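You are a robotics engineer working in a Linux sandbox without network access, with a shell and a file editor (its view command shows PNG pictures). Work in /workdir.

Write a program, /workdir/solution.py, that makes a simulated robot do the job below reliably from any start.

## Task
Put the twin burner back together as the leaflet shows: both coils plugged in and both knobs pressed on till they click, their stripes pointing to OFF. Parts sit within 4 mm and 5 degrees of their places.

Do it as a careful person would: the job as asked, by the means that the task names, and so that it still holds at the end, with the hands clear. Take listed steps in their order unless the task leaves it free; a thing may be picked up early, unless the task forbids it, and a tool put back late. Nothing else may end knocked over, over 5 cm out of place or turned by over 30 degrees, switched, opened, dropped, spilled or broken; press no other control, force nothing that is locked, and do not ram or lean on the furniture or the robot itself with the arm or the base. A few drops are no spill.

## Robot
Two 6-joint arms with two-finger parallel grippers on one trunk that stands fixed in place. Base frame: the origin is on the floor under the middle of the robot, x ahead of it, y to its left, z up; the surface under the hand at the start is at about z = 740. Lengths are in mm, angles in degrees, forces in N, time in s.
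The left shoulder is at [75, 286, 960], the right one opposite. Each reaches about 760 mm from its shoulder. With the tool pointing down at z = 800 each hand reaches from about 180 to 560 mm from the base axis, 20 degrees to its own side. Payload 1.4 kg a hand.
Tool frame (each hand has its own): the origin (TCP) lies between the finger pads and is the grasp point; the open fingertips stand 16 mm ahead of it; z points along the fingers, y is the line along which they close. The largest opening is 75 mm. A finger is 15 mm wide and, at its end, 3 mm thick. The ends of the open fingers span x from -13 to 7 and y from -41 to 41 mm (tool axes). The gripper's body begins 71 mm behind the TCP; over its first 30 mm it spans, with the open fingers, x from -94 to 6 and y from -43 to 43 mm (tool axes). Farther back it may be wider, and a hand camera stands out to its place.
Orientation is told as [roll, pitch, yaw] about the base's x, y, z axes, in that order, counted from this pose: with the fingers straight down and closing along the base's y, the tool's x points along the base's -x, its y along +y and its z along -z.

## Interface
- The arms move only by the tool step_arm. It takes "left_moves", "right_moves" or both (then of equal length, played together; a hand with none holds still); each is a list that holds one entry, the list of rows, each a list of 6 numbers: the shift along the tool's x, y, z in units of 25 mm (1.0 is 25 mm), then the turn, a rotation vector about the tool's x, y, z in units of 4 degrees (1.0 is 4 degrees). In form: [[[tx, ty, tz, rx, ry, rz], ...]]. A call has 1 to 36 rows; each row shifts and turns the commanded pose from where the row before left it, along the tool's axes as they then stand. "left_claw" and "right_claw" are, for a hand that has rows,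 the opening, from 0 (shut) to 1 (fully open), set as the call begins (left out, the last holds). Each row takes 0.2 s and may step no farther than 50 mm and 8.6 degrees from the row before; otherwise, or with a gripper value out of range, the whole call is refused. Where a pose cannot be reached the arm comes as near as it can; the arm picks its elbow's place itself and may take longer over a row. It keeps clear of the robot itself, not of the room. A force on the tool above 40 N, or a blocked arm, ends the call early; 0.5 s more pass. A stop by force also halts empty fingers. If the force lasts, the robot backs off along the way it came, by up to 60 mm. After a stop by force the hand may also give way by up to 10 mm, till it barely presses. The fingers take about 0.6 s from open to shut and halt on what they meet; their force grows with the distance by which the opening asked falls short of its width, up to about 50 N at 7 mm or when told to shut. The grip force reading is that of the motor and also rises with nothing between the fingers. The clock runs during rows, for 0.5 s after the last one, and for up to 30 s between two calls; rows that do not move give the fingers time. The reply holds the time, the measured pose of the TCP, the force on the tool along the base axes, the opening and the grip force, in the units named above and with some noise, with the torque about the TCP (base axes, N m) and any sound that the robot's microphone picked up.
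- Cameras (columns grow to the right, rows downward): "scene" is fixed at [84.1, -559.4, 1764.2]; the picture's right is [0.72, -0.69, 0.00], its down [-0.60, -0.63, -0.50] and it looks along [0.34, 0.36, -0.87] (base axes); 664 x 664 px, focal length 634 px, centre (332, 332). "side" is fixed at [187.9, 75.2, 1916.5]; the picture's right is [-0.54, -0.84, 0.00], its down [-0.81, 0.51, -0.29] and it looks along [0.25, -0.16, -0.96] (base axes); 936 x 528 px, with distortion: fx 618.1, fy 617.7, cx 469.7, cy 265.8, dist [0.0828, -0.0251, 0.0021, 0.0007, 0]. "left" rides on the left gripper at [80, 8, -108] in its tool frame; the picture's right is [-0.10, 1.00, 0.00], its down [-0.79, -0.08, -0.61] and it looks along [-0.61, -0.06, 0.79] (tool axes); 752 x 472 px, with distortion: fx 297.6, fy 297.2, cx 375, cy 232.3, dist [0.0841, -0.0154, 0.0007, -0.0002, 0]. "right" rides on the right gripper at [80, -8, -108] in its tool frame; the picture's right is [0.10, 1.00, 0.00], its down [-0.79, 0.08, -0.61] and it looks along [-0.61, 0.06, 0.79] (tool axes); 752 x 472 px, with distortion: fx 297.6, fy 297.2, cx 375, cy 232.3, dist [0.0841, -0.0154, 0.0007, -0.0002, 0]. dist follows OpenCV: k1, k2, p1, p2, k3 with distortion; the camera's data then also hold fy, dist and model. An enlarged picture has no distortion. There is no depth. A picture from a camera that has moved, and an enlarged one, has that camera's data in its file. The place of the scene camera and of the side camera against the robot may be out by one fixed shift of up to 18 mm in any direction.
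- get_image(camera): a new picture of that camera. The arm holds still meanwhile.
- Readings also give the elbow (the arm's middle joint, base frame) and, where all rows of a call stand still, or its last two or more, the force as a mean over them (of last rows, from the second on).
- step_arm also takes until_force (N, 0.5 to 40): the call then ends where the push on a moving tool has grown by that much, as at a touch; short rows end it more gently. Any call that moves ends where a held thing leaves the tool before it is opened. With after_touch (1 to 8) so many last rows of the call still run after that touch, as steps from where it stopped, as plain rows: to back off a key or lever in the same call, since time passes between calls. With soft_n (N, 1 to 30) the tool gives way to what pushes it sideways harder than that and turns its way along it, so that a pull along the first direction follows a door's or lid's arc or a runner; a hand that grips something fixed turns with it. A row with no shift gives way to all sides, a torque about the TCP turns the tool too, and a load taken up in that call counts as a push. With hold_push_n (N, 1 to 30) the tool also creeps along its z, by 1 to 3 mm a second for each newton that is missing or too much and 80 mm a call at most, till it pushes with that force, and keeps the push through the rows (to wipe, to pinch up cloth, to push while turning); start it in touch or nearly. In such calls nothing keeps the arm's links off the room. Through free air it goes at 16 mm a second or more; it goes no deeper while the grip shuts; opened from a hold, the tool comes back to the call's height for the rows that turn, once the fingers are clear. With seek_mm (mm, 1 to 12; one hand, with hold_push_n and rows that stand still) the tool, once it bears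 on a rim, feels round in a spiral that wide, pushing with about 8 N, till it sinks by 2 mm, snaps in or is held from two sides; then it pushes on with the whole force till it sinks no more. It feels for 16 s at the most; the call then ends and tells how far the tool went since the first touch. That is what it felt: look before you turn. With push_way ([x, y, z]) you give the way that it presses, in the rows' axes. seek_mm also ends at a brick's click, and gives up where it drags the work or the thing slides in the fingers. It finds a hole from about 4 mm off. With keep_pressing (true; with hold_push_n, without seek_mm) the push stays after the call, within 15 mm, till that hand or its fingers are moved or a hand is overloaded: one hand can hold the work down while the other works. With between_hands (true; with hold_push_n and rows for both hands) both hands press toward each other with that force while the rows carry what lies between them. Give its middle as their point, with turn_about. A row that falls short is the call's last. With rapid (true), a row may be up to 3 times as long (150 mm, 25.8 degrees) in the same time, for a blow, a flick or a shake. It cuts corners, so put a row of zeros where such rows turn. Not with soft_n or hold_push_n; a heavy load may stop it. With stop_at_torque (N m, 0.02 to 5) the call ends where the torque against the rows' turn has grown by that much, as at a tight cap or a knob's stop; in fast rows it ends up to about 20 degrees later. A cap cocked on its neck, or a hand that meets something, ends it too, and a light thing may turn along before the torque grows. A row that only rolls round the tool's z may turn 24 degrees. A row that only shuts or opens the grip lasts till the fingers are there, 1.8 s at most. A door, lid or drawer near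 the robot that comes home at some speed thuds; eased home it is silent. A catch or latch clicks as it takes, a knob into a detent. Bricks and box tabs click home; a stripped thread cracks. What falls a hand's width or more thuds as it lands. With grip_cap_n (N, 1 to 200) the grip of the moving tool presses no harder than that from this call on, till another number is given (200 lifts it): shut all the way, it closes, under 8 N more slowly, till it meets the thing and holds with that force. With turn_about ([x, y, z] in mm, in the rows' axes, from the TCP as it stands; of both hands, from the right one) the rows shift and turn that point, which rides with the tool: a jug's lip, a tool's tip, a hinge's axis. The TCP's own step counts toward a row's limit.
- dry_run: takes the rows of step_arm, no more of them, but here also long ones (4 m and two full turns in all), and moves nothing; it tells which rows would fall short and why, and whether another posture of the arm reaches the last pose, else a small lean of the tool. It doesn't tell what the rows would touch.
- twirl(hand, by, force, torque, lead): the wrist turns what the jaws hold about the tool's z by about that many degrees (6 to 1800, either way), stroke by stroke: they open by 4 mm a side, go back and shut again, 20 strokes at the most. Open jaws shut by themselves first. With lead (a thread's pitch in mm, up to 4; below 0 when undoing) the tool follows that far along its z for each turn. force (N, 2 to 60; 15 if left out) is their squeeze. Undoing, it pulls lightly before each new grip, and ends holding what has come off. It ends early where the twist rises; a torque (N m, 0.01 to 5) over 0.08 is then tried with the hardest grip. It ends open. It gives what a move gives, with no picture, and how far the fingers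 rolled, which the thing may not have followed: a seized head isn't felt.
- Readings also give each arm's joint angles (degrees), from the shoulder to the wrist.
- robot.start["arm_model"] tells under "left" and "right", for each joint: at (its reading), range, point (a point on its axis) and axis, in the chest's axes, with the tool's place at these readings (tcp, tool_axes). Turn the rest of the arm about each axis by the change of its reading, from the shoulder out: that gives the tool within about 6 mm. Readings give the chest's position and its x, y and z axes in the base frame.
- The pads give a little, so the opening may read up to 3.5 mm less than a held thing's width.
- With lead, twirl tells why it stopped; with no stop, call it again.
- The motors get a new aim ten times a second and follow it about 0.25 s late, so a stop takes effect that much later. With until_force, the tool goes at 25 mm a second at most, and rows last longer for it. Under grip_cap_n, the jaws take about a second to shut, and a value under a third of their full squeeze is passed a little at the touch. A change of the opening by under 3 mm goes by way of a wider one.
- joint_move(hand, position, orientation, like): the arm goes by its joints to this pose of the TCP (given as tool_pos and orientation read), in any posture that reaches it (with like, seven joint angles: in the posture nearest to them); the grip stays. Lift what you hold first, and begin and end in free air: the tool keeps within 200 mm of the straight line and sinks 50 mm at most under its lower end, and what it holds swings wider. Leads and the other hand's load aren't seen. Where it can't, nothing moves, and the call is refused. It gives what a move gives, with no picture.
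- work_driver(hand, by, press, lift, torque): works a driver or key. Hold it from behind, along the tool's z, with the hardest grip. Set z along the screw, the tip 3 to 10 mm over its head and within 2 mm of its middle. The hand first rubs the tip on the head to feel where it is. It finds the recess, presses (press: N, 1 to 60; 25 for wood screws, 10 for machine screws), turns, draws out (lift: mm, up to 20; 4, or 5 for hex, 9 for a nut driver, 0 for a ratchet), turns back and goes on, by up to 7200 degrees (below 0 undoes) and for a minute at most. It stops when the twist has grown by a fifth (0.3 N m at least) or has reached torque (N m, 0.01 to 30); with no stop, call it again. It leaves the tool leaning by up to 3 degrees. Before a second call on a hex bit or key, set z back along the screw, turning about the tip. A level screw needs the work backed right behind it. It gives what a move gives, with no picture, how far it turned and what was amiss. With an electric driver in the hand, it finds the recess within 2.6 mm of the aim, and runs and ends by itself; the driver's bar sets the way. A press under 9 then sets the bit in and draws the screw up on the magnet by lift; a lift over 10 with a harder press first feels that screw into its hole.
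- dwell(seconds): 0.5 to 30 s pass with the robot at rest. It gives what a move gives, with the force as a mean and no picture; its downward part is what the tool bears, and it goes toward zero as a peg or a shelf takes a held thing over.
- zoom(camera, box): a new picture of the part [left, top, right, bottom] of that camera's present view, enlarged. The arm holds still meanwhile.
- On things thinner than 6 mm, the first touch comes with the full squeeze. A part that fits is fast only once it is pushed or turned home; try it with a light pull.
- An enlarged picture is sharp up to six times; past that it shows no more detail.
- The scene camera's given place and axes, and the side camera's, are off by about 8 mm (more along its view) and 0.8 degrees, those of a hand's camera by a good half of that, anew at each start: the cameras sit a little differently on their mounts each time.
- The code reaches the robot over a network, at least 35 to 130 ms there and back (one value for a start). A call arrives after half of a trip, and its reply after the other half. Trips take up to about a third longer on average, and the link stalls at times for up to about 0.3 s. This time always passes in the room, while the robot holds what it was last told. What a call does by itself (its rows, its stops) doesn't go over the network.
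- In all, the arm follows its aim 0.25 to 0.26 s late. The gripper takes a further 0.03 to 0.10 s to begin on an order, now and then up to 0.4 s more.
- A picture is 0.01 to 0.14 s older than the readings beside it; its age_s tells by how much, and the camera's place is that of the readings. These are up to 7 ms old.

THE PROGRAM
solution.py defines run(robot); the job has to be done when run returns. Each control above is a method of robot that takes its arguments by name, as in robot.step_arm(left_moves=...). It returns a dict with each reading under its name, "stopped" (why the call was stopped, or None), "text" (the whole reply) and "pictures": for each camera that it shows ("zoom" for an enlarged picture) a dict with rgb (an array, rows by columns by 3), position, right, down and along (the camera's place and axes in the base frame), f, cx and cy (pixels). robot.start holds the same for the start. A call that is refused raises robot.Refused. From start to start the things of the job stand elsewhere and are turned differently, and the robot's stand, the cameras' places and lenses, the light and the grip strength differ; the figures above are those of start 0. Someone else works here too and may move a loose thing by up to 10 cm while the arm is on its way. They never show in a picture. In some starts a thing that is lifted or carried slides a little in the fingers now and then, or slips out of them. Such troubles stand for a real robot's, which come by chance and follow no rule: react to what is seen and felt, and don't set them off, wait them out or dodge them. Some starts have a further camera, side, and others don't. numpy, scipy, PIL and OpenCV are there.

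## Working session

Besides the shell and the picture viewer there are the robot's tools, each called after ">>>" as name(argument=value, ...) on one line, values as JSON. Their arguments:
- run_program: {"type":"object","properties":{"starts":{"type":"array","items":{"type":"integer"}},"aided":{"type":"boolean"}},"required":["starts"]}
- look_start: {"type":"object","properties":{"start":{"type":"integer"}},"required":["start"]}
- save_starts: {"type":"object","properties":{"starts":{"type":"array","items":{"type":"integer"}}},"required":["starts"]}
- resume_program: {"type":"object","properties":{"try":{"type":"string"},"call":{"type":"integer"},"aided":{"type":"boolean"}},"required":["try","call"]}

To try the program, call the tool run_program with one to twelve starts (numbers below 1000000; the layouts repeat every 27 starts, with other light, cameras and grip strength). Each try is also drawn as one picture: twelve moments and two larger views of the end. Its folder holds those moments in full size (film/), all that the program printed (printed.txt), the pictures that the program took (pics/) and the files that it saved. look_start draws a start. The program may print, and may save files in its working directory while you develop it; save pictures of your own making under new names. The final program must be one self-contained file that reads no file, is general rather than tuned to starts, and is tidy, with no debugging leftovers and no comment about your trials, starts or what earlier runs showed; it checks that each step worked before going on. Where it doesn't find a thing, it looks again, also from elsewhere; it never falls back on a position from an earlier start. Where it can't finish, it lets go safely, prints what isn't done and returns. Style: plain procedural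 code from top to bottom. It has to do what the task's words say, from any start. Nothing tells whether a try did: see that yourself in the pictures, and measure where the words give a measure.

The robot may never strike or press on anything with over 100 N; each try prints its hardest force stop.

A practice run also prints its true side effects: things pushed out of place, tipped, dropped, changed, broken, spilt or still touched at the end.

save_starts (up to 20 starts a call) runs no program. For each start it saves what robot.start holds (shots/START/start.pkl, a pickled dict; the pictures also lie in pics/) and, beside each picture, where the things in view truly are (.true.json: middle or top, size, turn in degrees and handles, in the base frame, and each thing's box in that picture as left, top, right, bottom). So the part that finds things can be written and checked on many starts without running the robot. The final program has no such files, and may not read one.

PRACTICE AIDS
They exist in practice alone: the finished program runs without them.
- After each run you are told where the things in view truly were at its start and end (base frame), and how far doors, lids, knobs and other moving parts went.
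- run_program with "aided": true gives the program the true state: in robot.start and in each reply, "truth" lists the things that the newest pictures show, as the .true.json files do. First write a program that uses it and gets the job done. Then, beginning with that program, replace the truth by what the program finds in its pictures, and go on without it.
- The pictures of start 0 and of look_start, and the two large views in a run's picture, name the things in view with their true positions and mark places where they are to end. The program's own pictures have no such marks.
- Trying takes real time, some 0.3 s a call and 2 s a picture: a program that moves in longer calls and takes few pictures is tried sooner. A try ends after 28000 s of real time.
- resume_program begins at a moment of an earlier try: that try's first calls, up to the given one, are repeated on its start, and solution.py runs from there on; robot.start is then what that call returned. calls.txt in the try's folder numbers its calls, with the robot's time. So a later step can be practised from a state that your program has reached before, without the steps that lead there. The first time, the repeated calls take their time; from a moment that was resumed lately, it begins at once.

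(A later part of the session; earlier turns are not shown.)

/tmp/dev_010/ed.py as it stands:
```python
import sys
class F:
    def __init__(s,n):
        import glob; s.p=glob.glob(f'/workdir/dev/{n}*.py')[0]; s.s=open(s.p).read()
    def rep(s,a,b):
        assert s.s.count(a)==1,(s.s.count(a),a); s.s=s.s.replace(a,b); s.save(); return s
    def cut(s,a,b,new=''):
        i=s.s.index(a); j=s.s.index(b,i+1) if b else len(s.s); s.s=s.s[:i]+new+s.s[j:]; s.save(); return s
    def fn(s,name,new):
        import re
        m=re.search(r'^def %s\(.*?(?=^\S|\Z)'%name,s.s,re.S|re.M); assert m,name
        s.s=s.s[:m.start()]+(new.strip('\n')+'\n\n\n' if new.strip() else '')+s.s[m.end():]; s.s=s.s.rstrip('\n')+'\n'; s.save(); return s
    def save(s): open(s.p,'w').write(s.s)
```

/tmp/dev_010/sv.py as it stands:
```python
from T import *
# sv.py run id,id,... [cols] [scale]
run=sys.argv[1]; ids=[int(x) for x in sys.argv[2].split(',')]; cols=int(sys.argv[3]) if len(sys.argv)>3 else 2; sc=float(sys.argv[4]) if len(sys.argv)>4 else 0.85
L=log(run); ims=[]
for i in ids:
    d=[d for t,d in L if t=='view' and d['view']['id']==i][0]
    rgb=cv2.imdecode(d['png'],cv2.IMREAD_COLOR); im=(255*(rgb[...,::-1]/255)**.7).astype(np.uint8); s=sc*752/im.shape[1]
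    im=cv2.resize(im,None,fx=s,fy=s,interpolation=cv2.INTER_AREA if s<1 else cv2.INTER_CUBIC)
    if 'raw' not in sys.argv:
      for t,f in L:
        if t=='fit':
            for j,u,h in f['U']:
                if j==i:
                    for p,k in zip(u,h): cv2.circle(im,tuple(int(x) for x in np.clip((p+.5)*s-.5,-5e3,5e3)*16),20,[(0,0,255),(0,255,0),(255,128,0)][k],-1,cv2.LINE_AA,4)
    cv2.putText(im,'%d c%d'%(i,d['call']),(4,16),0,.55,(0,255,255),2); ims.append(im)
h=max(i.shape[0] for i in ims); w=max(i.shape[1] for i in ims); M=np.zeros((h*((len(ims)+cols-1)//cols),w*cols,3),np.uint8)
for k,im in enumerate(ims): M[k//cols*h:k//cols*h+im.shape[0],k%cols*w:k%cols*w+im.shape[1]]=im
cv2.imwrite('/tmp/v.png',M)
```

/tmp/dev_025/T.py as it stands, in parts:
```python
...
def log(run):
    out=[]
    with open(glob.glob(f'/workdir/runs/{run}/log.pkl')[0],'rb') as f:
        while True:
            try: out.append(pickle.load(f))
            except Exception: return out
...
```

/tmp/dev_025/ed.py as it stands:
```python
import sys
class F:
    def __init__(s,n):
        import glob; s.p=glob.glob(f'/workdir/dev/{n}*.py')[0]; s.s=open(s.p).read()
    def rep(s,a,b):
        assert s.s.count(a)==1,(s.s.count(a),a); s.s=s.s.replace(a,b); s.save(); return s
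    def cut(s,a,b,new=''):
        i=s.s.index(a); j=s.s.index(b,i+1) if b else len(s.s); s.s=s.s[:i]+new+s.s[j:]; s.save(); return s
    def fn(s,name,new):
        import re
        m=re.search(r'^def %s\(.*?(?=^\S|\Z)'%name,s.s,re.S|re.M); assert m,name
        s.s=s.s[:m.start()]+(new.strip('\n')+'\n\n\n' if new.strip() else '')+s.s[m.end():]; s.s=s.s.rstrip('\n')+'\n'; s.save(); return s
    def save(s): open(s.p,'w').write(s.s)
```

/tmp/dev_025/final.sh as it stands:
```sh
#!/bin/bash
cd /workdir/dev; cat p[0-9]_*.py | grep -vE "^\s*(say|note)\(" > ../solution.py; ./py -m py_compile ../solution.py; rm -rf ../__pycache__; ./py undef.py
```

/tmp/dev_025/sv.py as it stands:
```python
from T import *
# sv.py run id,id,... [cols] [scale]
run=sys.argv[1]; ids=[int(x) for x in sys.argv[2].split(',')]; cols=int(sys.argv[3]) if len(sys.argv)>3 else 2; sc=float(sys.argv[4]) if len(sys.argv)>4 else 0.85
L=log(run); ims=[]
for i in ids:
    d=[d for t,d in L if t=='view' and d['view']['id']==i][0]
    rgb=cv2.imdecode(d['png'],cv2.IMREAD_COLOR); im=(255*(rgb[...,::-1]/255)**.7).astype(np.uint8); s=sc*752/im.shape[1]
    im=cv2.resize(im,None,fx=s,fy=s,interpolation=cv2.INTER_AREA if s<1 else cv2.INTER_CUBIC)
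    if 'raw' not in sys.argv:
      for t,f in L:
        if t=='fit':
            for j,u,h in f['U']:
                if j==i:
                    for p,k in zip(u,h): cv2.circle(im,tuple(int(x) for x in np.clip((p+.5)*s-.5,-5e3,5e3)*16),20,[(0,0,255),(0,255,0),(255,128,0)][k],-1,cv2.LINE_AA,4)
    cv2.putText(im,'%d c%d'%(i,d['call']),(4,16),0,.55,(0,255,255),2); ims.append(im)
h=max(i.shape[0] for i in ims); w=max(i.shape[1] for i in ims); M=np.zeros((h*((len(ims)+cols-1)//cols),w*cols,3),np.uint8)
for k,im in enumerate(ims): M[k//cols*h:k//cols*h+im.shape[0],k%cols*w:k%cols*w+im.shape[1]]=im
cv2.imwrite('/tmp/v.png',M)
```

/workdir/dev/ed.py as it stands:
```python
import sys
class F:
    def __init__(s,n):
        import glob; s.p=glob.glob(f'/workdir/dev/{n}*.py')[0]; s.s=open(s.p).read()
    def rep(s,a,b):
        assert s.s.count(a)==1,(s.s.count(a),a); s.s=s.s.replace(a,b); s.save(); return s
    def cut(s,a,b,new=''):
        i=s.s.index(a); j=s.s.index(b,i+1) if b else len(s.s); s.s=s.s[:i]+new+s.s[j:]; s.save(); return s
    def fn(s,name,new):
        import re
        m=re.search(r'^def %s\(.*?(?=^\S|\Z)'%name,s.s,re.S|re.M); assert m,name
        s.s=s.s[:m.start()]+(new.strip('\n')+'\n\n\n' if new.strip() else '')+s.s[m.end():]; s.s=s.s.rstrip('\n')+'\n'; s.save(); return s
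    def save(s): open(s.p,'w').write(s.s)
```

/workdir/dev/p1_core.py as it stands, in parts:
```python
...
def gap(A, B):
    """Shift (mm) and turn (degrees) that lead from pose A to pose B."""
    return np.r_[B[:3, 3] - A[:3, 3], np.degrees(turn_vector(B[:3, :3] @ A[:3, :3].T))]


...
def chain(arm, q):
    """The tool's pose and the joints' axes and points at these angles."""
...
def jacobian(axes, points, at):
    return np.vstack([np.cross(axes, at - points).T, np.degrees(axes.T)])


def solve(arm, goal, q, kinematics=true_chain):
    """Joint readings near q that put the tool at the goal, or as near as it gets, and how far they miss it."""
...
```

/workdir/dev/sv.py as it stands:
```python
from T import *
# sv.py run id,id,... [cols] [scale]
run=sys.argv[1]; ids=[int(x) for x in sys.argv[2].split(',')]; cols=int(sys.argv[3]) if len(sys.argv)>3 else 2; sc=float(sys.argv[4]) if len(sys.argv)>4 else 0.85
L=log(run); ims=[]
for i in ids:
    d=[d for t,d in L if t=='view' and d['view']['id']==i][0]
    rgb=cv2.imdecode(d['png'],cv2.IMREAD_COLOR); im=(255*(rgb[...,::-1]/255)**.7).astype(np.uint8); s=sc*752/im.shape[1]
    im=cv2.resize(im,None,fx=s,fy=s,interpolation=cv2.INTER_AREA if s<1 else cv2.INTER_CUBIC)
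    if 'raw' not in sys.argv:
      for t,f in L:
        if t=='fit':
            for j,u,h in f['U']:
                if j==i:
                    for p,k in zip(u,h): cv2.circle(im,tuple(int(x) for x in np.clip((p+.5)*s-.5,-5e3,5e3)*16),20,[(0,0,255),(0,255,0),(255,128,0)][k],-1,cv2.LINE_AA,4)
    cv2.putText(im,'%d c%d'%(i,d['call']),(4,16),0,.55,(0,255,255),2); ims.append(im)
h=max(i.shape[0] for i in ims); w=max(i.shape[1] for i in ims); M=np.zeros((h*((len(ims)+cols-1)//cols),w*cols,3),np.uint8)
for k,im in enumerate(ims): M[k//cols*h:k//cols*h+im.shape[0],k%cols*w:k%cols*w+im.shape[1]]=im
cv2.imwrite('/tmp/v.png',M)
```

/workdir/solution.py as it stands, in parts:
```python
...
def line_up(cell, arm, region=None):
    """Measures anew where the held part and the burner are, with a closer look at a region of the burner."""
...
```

View /tmp/v.png

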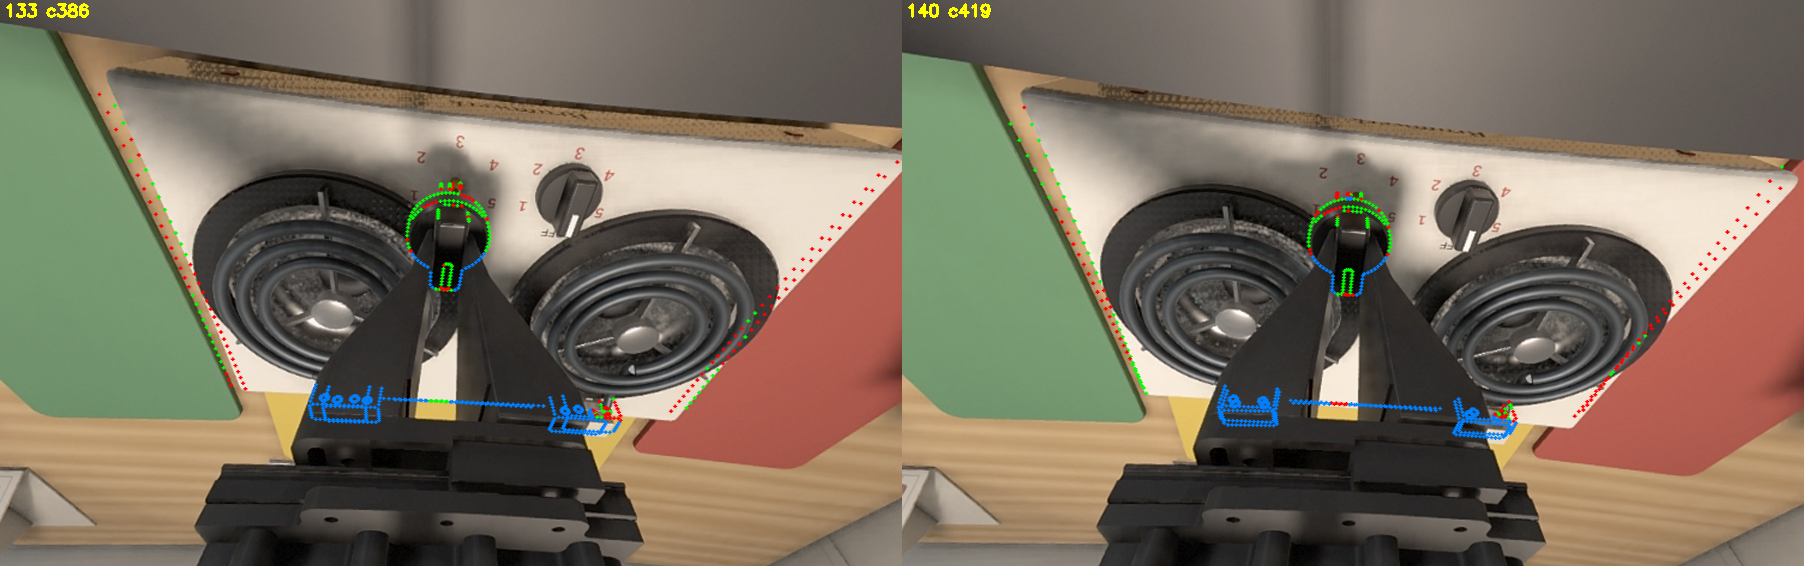

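```bash
cd /workdir/dev; ./py - <<'E'
from T import *
D=np.degrees
L=log('026_start10809')
for t,d in L:
    if t=='play' and d['hand']=='right' and 309<d['call']<345:
        print(d['call'],d['by'][:6],'q',D(d['q']).round(0),'want-q0',D(d['want']-d['q0']).round(1)[1:4],'q-want',D(d['q']-d['want']).round(1)[1:4],'aim-q',D(d['aim']-d['q']).round(1)[1:4], 'learnt',D(d['learnt'][:,1:4]).round(1).tolist(), 'lead',D(d['lead'][:,1:4]).round(1).tolist(),'z %.0f'%d['tool'][2,3], gap(d['goal'],d['tool'])[:3].round(0))
    if t=='call' and d['call'] in (316,318): print(np.round(d['kw']['right_moves'][0],2), d['reply']['right_joint angles'], d['reply']['right_tool_pos'])
E
./py sv.py 026_start10809 110,114 2 1.0 raw
```

```text
310 swing q [31. 54. 33. 72. 90.  4.] want-q0 [ 50.4 -74.6   6.1] q-want [-1.7  4.3 -2.1] aim-q [ 3.5 -5.3  3.5] learnt [[0.7, -1.2, 1.2], [0.7, -1.2, 1.2]] lead [[-1.2, -2.3, -0.2], [2.6, -0.1, 2.6]] z 940 [-5.  2. -5.]
313 swing q [-18.  39.  68.  78.  90.   3.] want-q0 [-16.9  36.9   4.4] q-want [ 1.4 -2.   1.6] aim-q [-2.7  2.3  0.2] learnt [[-0.1, 0.3, 0.4], [-0.1, 0.3, -0.2]] lead [[-1.8, -0.8, -0.8], [1.5, 1.3, 0.9]] z 920 [ 1. -2. -0.]
315 swing q [27. 67. 41. 20. 90.  3.] want-q0 [ 27.8 -27.7 -58. ] q-want [0.4 0.3 0.3] aim-q [ 1.6 -1.3 -1.9] learnt [[-0.1, 0.2, 0.2], [-0.1, 0.2, -0.1]] lead [[-2.2, -1.0, -1.6], [2.0, 1.3, 1.7]] z 846 [-4.  2. -8.]
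[[ 1.38 -0.04  0.53  0.02  0.77 -0.01]
 [ 0.44 -0.35  0.5   0.13 -0.12  0.11]
 [ 0.31 -0.01  0.33 -0.   -0.06  0.  ]
 [ 0.    0.    0.    0.    0.    0.  ]
 [ 0.    0.    0.    0.    0.    0.  ]] [26.3, 72.1, 0.0, 43.3, 13.7, 89.8, 2.5] [665.8, 2.7, 804.3]
316 glide q [26. 72. 43. 14. 90.  2.] want-q0 [ 4.2  1.  -6.3] q-want [ 0.7  1.6 -0.5] aim-q [ 1.3 -0.3 -1.1] learnt [[-0.2, -0.2, 0.5], [-0.4, -0.7, -0.0]] lead [[-2.3, -1.3, -1.4], [1.6, 0.4, 1.8]] z 790 [ -6.  -3. -17.]
[[ 0.31  0.02  0.17  0.08  0.43  0.4 ]
 [ 0.01 -0.01  0.38  0.04 -0.2   0.07]
 [ 0.01 -0.01  0.25  0.03 -0.13  0.05]
 [ 0.    0.    0.    0.    0.    0.  ]
 [ 0.    0.    0.    0.    0.    0.  ]] [26.4, 80.9, 0.0, 31.9, 15.3, 89.9, 2.9] [678.7, 9.8, 779.5]
318 glide q [26. 81. 32. 15. 90.  3.] want-q0 [  7.9 -11.7   1.9] q-want [ 0.8  0.3 -0.3] aim-q [0. 0. 0.] learnt [[-0.2, -0.2, 0.5], [-0.4, -0.7, -0.0]] lead [[-2.3, -1.3, -1.4], [1.7, 0.4, 1.8]] z 765 [ -4.   1. -11.]
322 glide q [27. 70. 43. 14. 90.  3.] want-q0 [-8.5  9.2 -0.7] q-want [-1.9  1.   0.4] aim-q [-0.4 -0.6  1.4] learnt [[-0.2, -0.2, 0.4], [-0.4, -0.7, -0.3]] lead [[-2.3, -1.3, -1.5], [1.6, 0.4, 1.6]] z 813 [-1.  1. 13.]
323 glide q [26. 65. 42. 19. 90.  3.] want-q0 [-3.6 -2.2  5.8] q-want [-2.2  1.2 -1. ] aim-q [-0.  -2.4  2.7] learnt [[1.0, -0.9, 0.7], [0.2, -1.0, 0.5]] lead [[-1.0, -2.1, -1.2], [2.2, 0.2, 2.4]] z 872 [ 3.  0. 19.]
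325 swing q [31. 57. 29. 75. 90.  3.] want-q0 [ -8.7 -12.5  54.1] q-want [0.9 0.2 0.3] aim-q [-1.7 -0.2  1.6] learnt [[0.9, -0.9, 0.7], [-0.0, -1.0, 0.5]] lead [[-1.0, -2.0, -0.7], [1.9, 0.1, 1.9]] z 936 [-3.  0. -9.]
328 swing q [-18.  38.  69.  79.  90.   4.] want-q0 [-19.5  40.9   2. ] q-want [ 0.8 -0.6  2.6] aim-q [-1.9  1.  -1.3] learnt [[0.4, -0.5, -0.2], [-0.2, -0.6, -1.2]] lead [[-1.3, -1.6, -1.3], [1.5, 0.4, -0.0]] z 921 [-8.  2.  1.]
330 swing q [27. 66. 41. 20. 89.  3.] want-q0 [ 28.4 -29.  -59. ] q-want [-0.4  0.4 -0.1] aim-q [ 2.3 -1.9 -1.8] learnt [[0.2, -0.3, -0.1], [-0.1, -0.4, -0.7]] lead [[-1.8, -1.5, -2.0], [2.0, 0.8, 1.1]] z 855 [-2.  2.  2.]
331 glide q [26. 71. 41. 14. 90.  3.] want-q0 [ 4.7  0.6 -5.3] q-want [-0.3  0.  -0.2] aim-q [ 2.3 -1.5 -1.7] learnt [[0.3, -0.3, 0.0], [0.1, -0.4, -0.7]] lead [[-1.8, -1.5, -1.8], [2.2, 0.8, 1.2]] z 815 [ 2. -0.  4.]
333 glide q [26. 80. 32. 15. 90.  3.] want-q0 [ 9.2 -9.6  0.9] q-want [ 0.1  0.5 -0.3] aim-q [ 2.1 -2.   1.5] learnt [[0.3, -0.3, 0.1], [0.1, -0.4, -0.5]] lead [[-1.8, -1.5, -1.8], [2.2, 0.8, 1.3]] z 771 [-1. -1. -4.]
335 settle q [26. 81. 35.  8. 90.  4.] want-q0 [ 0.   0.8 -1.5] q-want [ 1.   1.5 -5.3] aim-q [ 1.1 -0.7  3.5] learnt [[0.3, -0.6, 1.2], [0.1, -1.2, 1.2]] lead [[-1.8, -1.8, -0.7], [2.2, -0.0, 3.1]] z 761 [ 6.  4. -8.]
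336 settle q [26. 79. 36. 13. 90.  4.] want-q0 [-1.6  0.   4. ] q-want [-0.6  1.   0.4] aim-q [-1.2 -1.7  2.7] learnt [[0.6, -0.6, 1.1], [0.2, -1.2, 1.0]] lead [[-1.5, -1.8, -0.7], [2.3, -0.0, 2.8]] z 769 [-3. -2. -0.]
337 glide q [27. 82. 32. 14. 91.  4.] want-q0 [ 3.6 -5.   1.4] q-want [-0.7  0.9 -0.3] aim-q [ 3.1 -2.7  3.2] learnt [[0.6, -0.6, 1.1], [0.2, -1.2, 1.0]] lead [[-1.5, -1.8, -0.7], [2.3, -0.0, 2.8]] z 761 [-1.  1.  3.]
338 glide q [26. 83. 29. 15. 91.  4.] want-q0 [ 0.9 -0.9  0.2] q-want [ 0.2 -1.4  0.9] aim-q [ 2.1 -0.4  1.9] learnt [[0.6, -0.6, 1.1], [0.2, -1.2, 1.0]] lead [[-1.5, -1.8, -0.7], [2.3, -0.0, 2.8]] z 761 [ 2. -1.  5.]
341 glide q [26. 77. 39. 12. 90.  3.] want-q0 [-7.5 11.3 -3.7] q-want [ 1.4 -1.7  1.1] aim-q [-2.9  1.6 -2. ] learnt [[-0.4, 0.1, 0.3], [-0.5, -0.4, 0.5]] lead [[-2.5, -1.0, -1.6], [1.5, 0.7, 2.2]] z 772 [-1. -1. -7.]
343 glide q [26. 66. 42. 20. 90.  3.] want-q0 [-10.3   2.5   7.8] q-want [-0.2 -0.1  0.6] aim-q [-2.2 -1.   1.5] learnt [[-0.2, 0.1, 0.1], [-0.3, -0.2, -0.0]] lead [[-2.3, -1.0, -1.9], [1.7, 0.9, 1.7]] z 852 [-1. -0.  1.]
344 swing q [-35.  12. 131.   8.  46. -52.] want-q0 [-54.5  90.2 -12.5] q-want [ 0.2 -0.6  0.6] aim-q [-1.6  1.3 -2. ] learnt [[-0.2, 0.1, 0.1], [-0.3, -0.2, -0.0]] lead [[-1.5, -0.9, -1.4], [0.9, 0.7, 1.4]] z 851 [ 1. -1.  0.]
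```

```bash
cd /workdir/dev; cat > e7.py <<'E'
from T import *
import os
D=np.degrees
class R: pass
for f in sorted(glob.glob('/workdir/runs/%s*'%sys.argv[1])):
    run=os.path.basename(f); L=log(run)
    st=[d for t,d in L if t=='state'][0]['cell']['arms']
    for arm in st:
        rows=[]
        for t,d in L:
            if t=='play' and d['hand']==arm['hand'] and d['by']=='swing' and D(d['q'][2])>42 and np.abs(D(d['q']-d['want'])).max()<4:
                way=d['want']>d['q0']; big=np.abs(d['want']-d['q0'])>np.radians(6)
                l0=d['lead']-d['learnt']; r=(d['aim']-d['q'])-l0[way.astype(int),range(6)]
                T,ax,pt=chain(arm,d['q']); J=jacobian(ax,pt,np.array([350,0,850.]))
                A=np.c_[-D(np.linalg.inv(J)),np.diag(D(l0[1]-l0[0])/2*np.where(way,1,-1))]
                ok=big&(np.sign(d['aim']-d['q'])==np.where(way,1,-1))
                rows.append((d['call'],A[ok],D(r)[ok]))
        def est(rows):
            A=np.vstack([a for _,a,_ in rows]); b=np.concatenate([b for *_,b in rows]); w=np.ones(len(b))
            P=np.diag([1/8**2]*3+[1/1.5**2]*3+[1/.3**2]*6)*.3**2
            for _ in range(5):
                x=np.linalg.solve(A.T@(A*w[:,None])+P,A.T@(w*b)); w=1/(1+((b-A@x)/.4)**2)
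            return x
        early=[r for r in rows if r[0]<30]; late=[r for r in rows if r[0]>=110]
        print(run,arm['hand'][0],'early',est(early)[:6].round(1),'late',est(late)[:6].round(1),'fr',est(rows)[6:].round(1))
E
./py e7.py 026; ./py e7.py 025
```

```text
026_start10809 l early [-1.1  0.5 -1.1  0.1  0.4  0.1] late [-0.5 -0.3 -2.   0.   0.2 -0. ] fr [-0.  -0.1  0.   0.1 -0.1  0.3]
026_start10809 r early [-1.2 -1.1 -2.2 -0.2  0.3 -0. ] late [-0.3  0.2 -1.8 -0.1  0.2  0.1] fr [-0.2  0.   0.2  0.2 -0.   0.2]
026_start11081 l early [-1.5  0.3 -1.7  0.1  0.4  0.1] late [-0.8  0.3 -1.3 -0.   0.3 -0.1] fr [-0.1 -0.   0.   0.1  0.1  0.1]
026_start11081 r early [-0.8 -0.4 -1.8 -0.1  0.3  0.1] late [-2.1 -1.1 -2.9 -0.2  0.4  0.1] fr [-0.2 -0.  -0.1  0.2  0.2  0.2]
026_start13513 l early [-1.7  0.4 -2.4  0.2  0.4 -0.1] late [-1.5  1.  -1.8  0.1  0.2 -0.2] fr [-0.2  0.1  0.1 -0.1  0.1  0.1]
026_start13513 r early [-1.3 -0.2 -2.1 -0.1  0.5 -0. ] late [-0.9  0.4 -2.2 -0.   0.4  0. ] fr [-0.2  0.   0.1  0.1 -0.   0.1]
026_start16217 l early [-2.9  0.3 -2.5  0.2  0.6 -0. ] late [-1.  -0.2 -0.7 -0.   0.3 -0.1] fr [-0.3  0.   0.  -0.   0.2  0.2]
026_start16217 r early [-0.5 -0.7 -3.1 -0.3  0.3 -0.1] late [-1.6  0.  -2.1 -0.1  0.6  0. ] fr [ 0.1  0.  -0.  -0.2 -0.   0.3]
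026_start2701 l early [-0.9  0.7 -3.2  0.3  0.3 -0. ] late [-0.3 -0.2 -1.4  0.1  0.3  0.1] fr [ 0.1  0.1 -0.   0.   0.2  0.1]
026_start2701 r early [-0.8  0.2 -0.8  0.1  0.2  0. ] late [-1.3  0.2 -0.8  0.1  0.3 -0. ] fr [-0.2 -0.   0.  -0.  -0.1  0.2]
026_start35116 l early [-1.8  0.8 -2.6  0.2  0.5  0. ] late [-0.7  0.2 -1.2  0.   0.4  0.1] fr [ 0.   0.   0.  -0.1  0.   0.1]
026_start35116 r early [-4.3  0.3 -1.7 -0.   0.8  0.1] late [-0.2  0.5 -1.5 -0.1  0.3 -0. ] fr [-0.1 -0.  -0.1 -0.  -0.1  0.2]
026_start5403 l early [-1.3 -0.8 -1.3 -0.   0.5  0.1] late [-0.5 -0.3 -1.2 -0.1  0.4  0. ] fr [ 0.  -0.  -0.1 -0.2  0.   0.3]
026_start5403 r early [-1.5 -0.1 -2.5 -0.2  0.2  0.1] late [0.1 0.5 1.  0.2 0.1 0.1] fr [ 0.   0.  -0.  -0.  -0.1  0.1]
026_start55378 l early [-0.6  0.7 -2.2  0.3  0.2 -0.1] late [-0.1 -1.5 -0.7 -0.2  0.2 -0.1] fr [ 0.1  0.   0.  -0.   0.1  0.1]
026_start55378 r early [-2.4 -0.6 -2.8 -0.1  0.5 -0.1] late [ 0.8 -0.  -0.3  0.1  0.2 -0.1] fr [-0.2 -0.  -0.  -0.  -0.1  0.2]
026_start67501 l early [-1.3  1.8 -3.2  0.4  0.3 -0.1] late [-2.  -0.6 -1.4 -0.1  0.3 -0.1] fr [ 0.1  0.  -0.1  0.   0.   0.2]
026_start67501 r early [-1.9 -0.6 -2.3 -0.1  0.4 -0.1] late [ 0.2  0.5 -0.9  0.1  0.2 -0.1] fr [-0.2 -0.1  0.   0.1 -0.2  0.1]
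026_start8105 l early [-1.   0.1 -2.2  0.   0.4  0.1] late [-1.4 -0.2 -2.  -0.   0.3 -0.1] fr [ 0.  -0.1 -0.1  0.2  0.1  0.2]
026_start8105 r early [-1.7  0.4 -1.9 -0.2  0.5  0.1] late [-0.6 -0.4 -1.3 -0.3  0.2  0.1] fr [ 0.1 -0.  -0.2 -0.   0.   0. ]
025_start11081 l early [-1.8  0.5 -1.9  0.1  0.3 -0.1] late [-1.6  0.2 -1.8  0.   0.4 -0.1] fr [-0.1 -0.  -0.1  0.   0.1  0.1]
025_start11081 r early [ 0.1  0.2 -0.9  0.   0.1  0.1] late [-4.6 -0.8 -0.7 -0.1 -0.1  0.4] fr [0.2 0.6 0.4 0.1 0.1 0.3]
025_start1652 l early [-2.4  0.1 -1.8  0.1  0.4 -0. ] late [-2.   0.4 -2.4  0.   0.4  0. ] fr [-0.1 -0.  -0.1  0.2  0.2  0.1]
025_start1652 r early [-2.3  0.1 -2.3 -0.1  0.6 -0. ] late [-0.4 -1.7  0.1 -0.1  0.1  0.3] fr [ 0.  -0.  -0.1  0.1 -0.   0.1]
025_start17103 l early [-2.5  0.4 -1.9  0.1  0.5  0. ] late [-0.9 -0.8 -1.1  0.   0.3  0. ] fr [-0.1  0.  -0.   0.1 -0.1  0.3]
025_start17103 r early [-2.7 -1.7 -3.6 -0.4  0.6 -0. ] late [-1.8 -0.1 -1.4 -0.1  0.3  0.1] fr [-0.2  0.1  0.  -0.1 -0.1  0. ]
025_start24341 l early [-3.   0.6 -3.1  0.2  0.6 -0.1] late [-1.8 -0.6 -0.7 -0.   0.4 -0.1] fr [-0.   0.   0.1  0.   0.1  0.1]
025_start24341 r early [-1.6 -0.7 -3.3 -0.3  0.5 -0.1] late [-0.5  1.  -2.2  0.1  0.2 -0. ] fr [ 0.1  0.  -0.1 -0.2 -0.   0. ]
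025_start2626 l early [-1.4  0.3 -2.3  0.3  0.3 -0.1] late [-2.9  1.1 -3.1  0.3  0.4 -0.1] fr [-0.1 -0.  -0.2  0.  -0.   0.1]
025_start2626 r early [-0.2  0.6 -2.8  0.   0.1  0.1] late [-1.9  0.7 -1.8 -0.2  0.3 -0. ] fr [ 0.2 -0.1  0.2 -0.1  0.   0.2]
025_start35116 l early [-0.4 -0.  -2.3  0.1  0.3  0.1] late [-0.8  0.1 -1.5  0.   0.3  0.1] fr [-0.1  0.   0.1 -0.1  0.1  0.2]
025_start35116 r early [-3.6 -0.6 -2.3 -0.2  0.7  0.2] late [-0.8  0.3 -0.8 -0.2  0.2  0. ] fr [-0.1 -0.  -0.1  0.  -0.1  0.2]
025_start4058 l early [-1.4 -0.5 -2.   0.2  0.4 -0.1] late [ 1.  -0.1 -3.3  0.2  0.1 -0. ] fr [-0.1  0.  -0.1  0.2  0.2  0.1]
025_start4058 r early [-2.4 -1.1 -2.8 -0.2  0.5  0. ] late [-2.7  0.4 -2.2  0.   0.5  0.1] fr [-0.2  0.1  0.  -0.1 -0.   0. ]
025_start55378 l early [-0.6  0.8 -2.4  0.3  0.2 -0. ] late [-1.1 -0.6 -0.  -0.1  0.3  0.1] fr [ 0.2  0.1  0.  -0.   0.1  0.1]
025_start55378 r early [-0.6  0.  -1.5 -0.   0.3 -0.1] late [-0.5 -0.7 -1.5 -0.1  0.3  0. ] fr [-0.1 -0.1 -0.  -0.1 -0.1  0.2]
025_start6300 l early [-0.9  0.1 -2.6  0.2  0.2 -0.1] late [ 1.1  0.4  0.8 -0.   0.4 -0. ] fr [-0.2 -0.1  0.1  0.2 -0.   0.2]
025_start6300 r early [-1.7 -0.1 -2.1 -0.1  0.4  0.1] late [ 0.8  0.5 -1.  -0.   0.2 -0.2] fr [-0.2  0.   0.1  0.1 -0.1  0.3]
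025_start67501 l early [-0.7  1.4 -3.4  0.4  0.3 -0.1] late [-0.6 -0.4 -2.6  0.2  0.5  0. ] fr [ 0.1 -0.  -0.1  0.   0.1  0.1]
025_start67501 r early [-1.3  0.2 -1.8 -0.1  0.2  0. ] late [ 0.   1.2 -1.5  0.1  0.3 -0.1] fr [-0.2 -0.   0.1  0.1 -0.1  0.2]
```

```bash
cd /workdir/dev; ./py - <<'E'
from ed import F
f=F('p6')
f.rep("""        if not line_up(cell, arm) and stage == 0:
            cell['base lost'] = True
""","""        if not line_up(cell, arm) and stage == 0 and cell['base is'] != 'checked':
            cell['base is'] = 'lost'
""")
f.rep("cell['base'], cell['base lost'] = found['pose'], False","cell['base'], cell['base is'] = found['pose'], 'checked'")
f.rep("    if cell['base lost']:","    if cell['base is'] == 'lost':")
f.rep("cell['last seen'], cell['missed'] = [], []","cell['last seen'], cell['missed'], cell['base is'] = [], [], 'known'")
f.rep("'base lost': False","'base is': 'known'")
f=F('p1')
f.rep("""    arm['aim'], arm['aim_known'] = arm['q'], True
    take""","""    arm['aim'], arm['aim_known'], arm['learnt'] = arm['q'], True, np.zeros((2, 6))
    take""")
E
grep -n "base lost" *.py; cat p3_cal.py; ./final.sh; wc ../solution.py
```

```text
e5.py:3:    cell = {'robot': robot, 'arms': make_arms(robot), 'done': {}, 'clutter': [], 'vacant': [], 'last put': None, 'base lost': False}


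# ---------------------------------------------------------------- learning where the cameras and the arms truly are

LOOSE = (30, 30, 30, 5, 5, 5)
CALIBRATION_POSES = [(-55, 60, 190, -25, 0), (-70, -20, 130, -5, -4), (60, 130, 140, -125, -4), (-60, 240, 150, -30, -4), (-70, 90, 125, -40, 25),
                     (170, 190, 130, -105, 0), (-10, 110, 160, -70, -4), (-50, 130, 180, 5, 0), (0, 200, 170, -85, 0)]


def viewpoint(arm, target, away, twist=0.0, lean=-15, off=20.0):
    """The most upright posture from which the camera sees the target, off degrees from the fingers' way."""
    for lean in range(lean, 50, 4):
        R = pointing(bearing(arm, target) + twist * arm['side'], lean)
        ray = R @ [-np.sin(np.radians(off)), 0, np.cos(np.radians(off))]
        T = frame(R, np.array(target) - ray * away - R @ arm['mount'][:3, 3])
        q = posture(arm, T) if T[0, 3] > 190 and T[2, 3] > 850 else None
        if q is not None:
            return q
    return None


def parking(arm):
    return frame(pointing(20 * arm['side']), [290, 400 * arm['side'], 960])


def park(arm):
    swing(arm, posture(arm, parking(arm)), still=0)


def measure_mount(arm, views):
    """Finds the camera's true place on the hand from the outline of the open fingers."""
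    rgb = np.max([view['rgb'] for view in views], 0)
    view = dict(arm['lens'], pose=arm['told_mount'], rgb=255 * (rgb / 255) ** 0.55, free=np.ones(rgb.shape[:2], np.uint8))
    model, eye = (lambda _: finger_edges(75)), arm['told_mount'][:3, 3]
    guesses = [frame(p=arm['told_mount'][:3, 2] * depth) for depth in range(-14, 15, 2)]
    found = fit(model, [view], np.eye(4), (6, 6, 6, 0.4, 0.4, 0.4), (4, 3, 2, 2), eye, snap(model, view, guesses, 9, blur=1.2)[0][1])
    if found['share'] > 0.6:
        arm['mount'] = arm['seen_mount'] = inverse(found['pose']) @ arm['told_mount']
    return found['share'] > 0.6


def discover_base(view):
    """Finds the burner, by its two wells, in a view whose pose is only roughly known."""
    middle = np.array([380.0, 0, DECK])
    well = lambda _: circle([0, 0, 0], BASE['well_r'], 1, BRIGHT)
    wells = []
    for _, T in snap(well, from_above(view, middle, (330, 450)), [frame(p=middle + dz * UP) for dz in (-25, 0, 25)], 450, 12, 2.5):
        found = fit(well, [view], T, (20, 20, 20, 2, 2, 0.01), (8, 5, 3))
        if found['share'] > 0.4 and all(np.linalg.norm(found['pose'][:2, 3] - other[:2]) > 40 for other in wells):
            wells.append(found['pose'][:3, 3])
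    fits = [fit(base_edges, [view], frame(spin(np.degrees(np.arctan2(b[0] - a[0], a[1] - b[1]))), (a + b) / 2), LOOSE, (12, 8, 5, 3, 2))
            for a, b in itertools.permutations(wells, 2) if abs(np.linalg.norm(a - b) - 2 * BASE['well_y']) < 30]
    return max(fits, key=lambda found: found['share'], default=dict(share=0.0))


def sight_base(view, guess):
    found = dict(share=0.0)
    if guess is not None:
        guesses = [nudged(guess, [0, 0, dz, 0, 0, yaw], guess[:3, 3]) for dz in (-12, 0, 12) for yaw in (-4, 0, 4)]
        start = snap(base_edges, from_above(view, guess[:3, 3], (230, 290)), guesses, 60)[0][1]
        found = fit(base_edges, [view], start, LOOSE, (12, 8, 5, 3, 2))
    return found if found['share'] > 0.7 else discover_base(view)


def fit_arms(arms, sightings, base):
    """Sets the joints' offsets and sags so that all sightings of the burner agree; gives the burner's pose."""
    prior = np.r_[[2.5, 2.5, 2.5, 2.5, 2.5, 4], [0.15, 0.2, 0.6], [0.5] * 3, [0.25] * 3]

    def residuals(x):
        for arm, own in zip(arms, x[3:].reshape(len(arms), -1)):
            arm['offset'], arm['sag'] = np.radians(own[:6]), np.radians(np.r_[0, own[6:9] + [0.05, 0.2, 0.6], 0, 0])
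            arm['mount'] = nudged(arm['seen_mount'], own[9:], np.zeros(3))
        pose = frame(spin(x[2]), [x[0], x[1], DECK])
        return np.concatenate([weight @ gap(pose, tool_pose(arm, q) @ arm['mount'] @ seen) for arm, q, seen, weight in sightings]
                              + [x[3:] / np.tile(prior, len(arms))])

    x = least_squares(residuals, np.r_[base[:2, 3], yaw_of(base), np.zeros(len(prior) * len(arms))], 5)
    residuals(x)
    return frame(spin(x[2]), [x[0], x[1], DECK])


def calibrate(cell):
    """Each hand looks at the burner from several sides; that shows where it stands and how each arm errs."""
    arms, sightings, base = cell['arms'], [], None
    for arm in arms:
        park(arm)
    for arm in arms:
        views, count, knows_mount = [], 0, False
        for x, y, z, yaw, lean in CALIBRATION_POSES:
            middle = np.array([350, 0, DECK]) if base is None else base[:3, 3]
            place = middle + [x, y * arm['side'], z]
            postures = (posture(arm, frame(pointing(yaw * arm['side'], lean + more), place)) for more in range(0, 20, 4))
            q = next((q for q in postures if q is not None), None)
            if q is None or (count >= 6 and knows_mount):
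                continue
            swing(arm, q, still=3, opening=75)
            views.append(look(arm))
            found = sight_base(views[-1], base)
            if found['share'] > 0.6:
                doubt = 4 * np.linalg.inv(found['info']) + np.diag(np.square([0.7, 0.7, 0.7, 0.15, 0.15, 0.15]))
                sightings.append((arm, views[-1]['q'], inverse(views[-1]['pose']) @ found['pose'], np.linalg.inv(np.linalg.cholesky(doubt))))
                count += 1
            knows_mount = measure_mount(arm, views) or knows_mount
            if sightings:
                base = fit_arms(arms, sightings, found['pose'] if base is None else base)
        park(arm)
        if count < 3 or not knows_mount:
            raise Failure('the %s hand did not see the burner well enough' % arm['hand'])
    cell['base'] = base
undefined set() unused ['run']
 1678 11202 82271 ../solution.py
```

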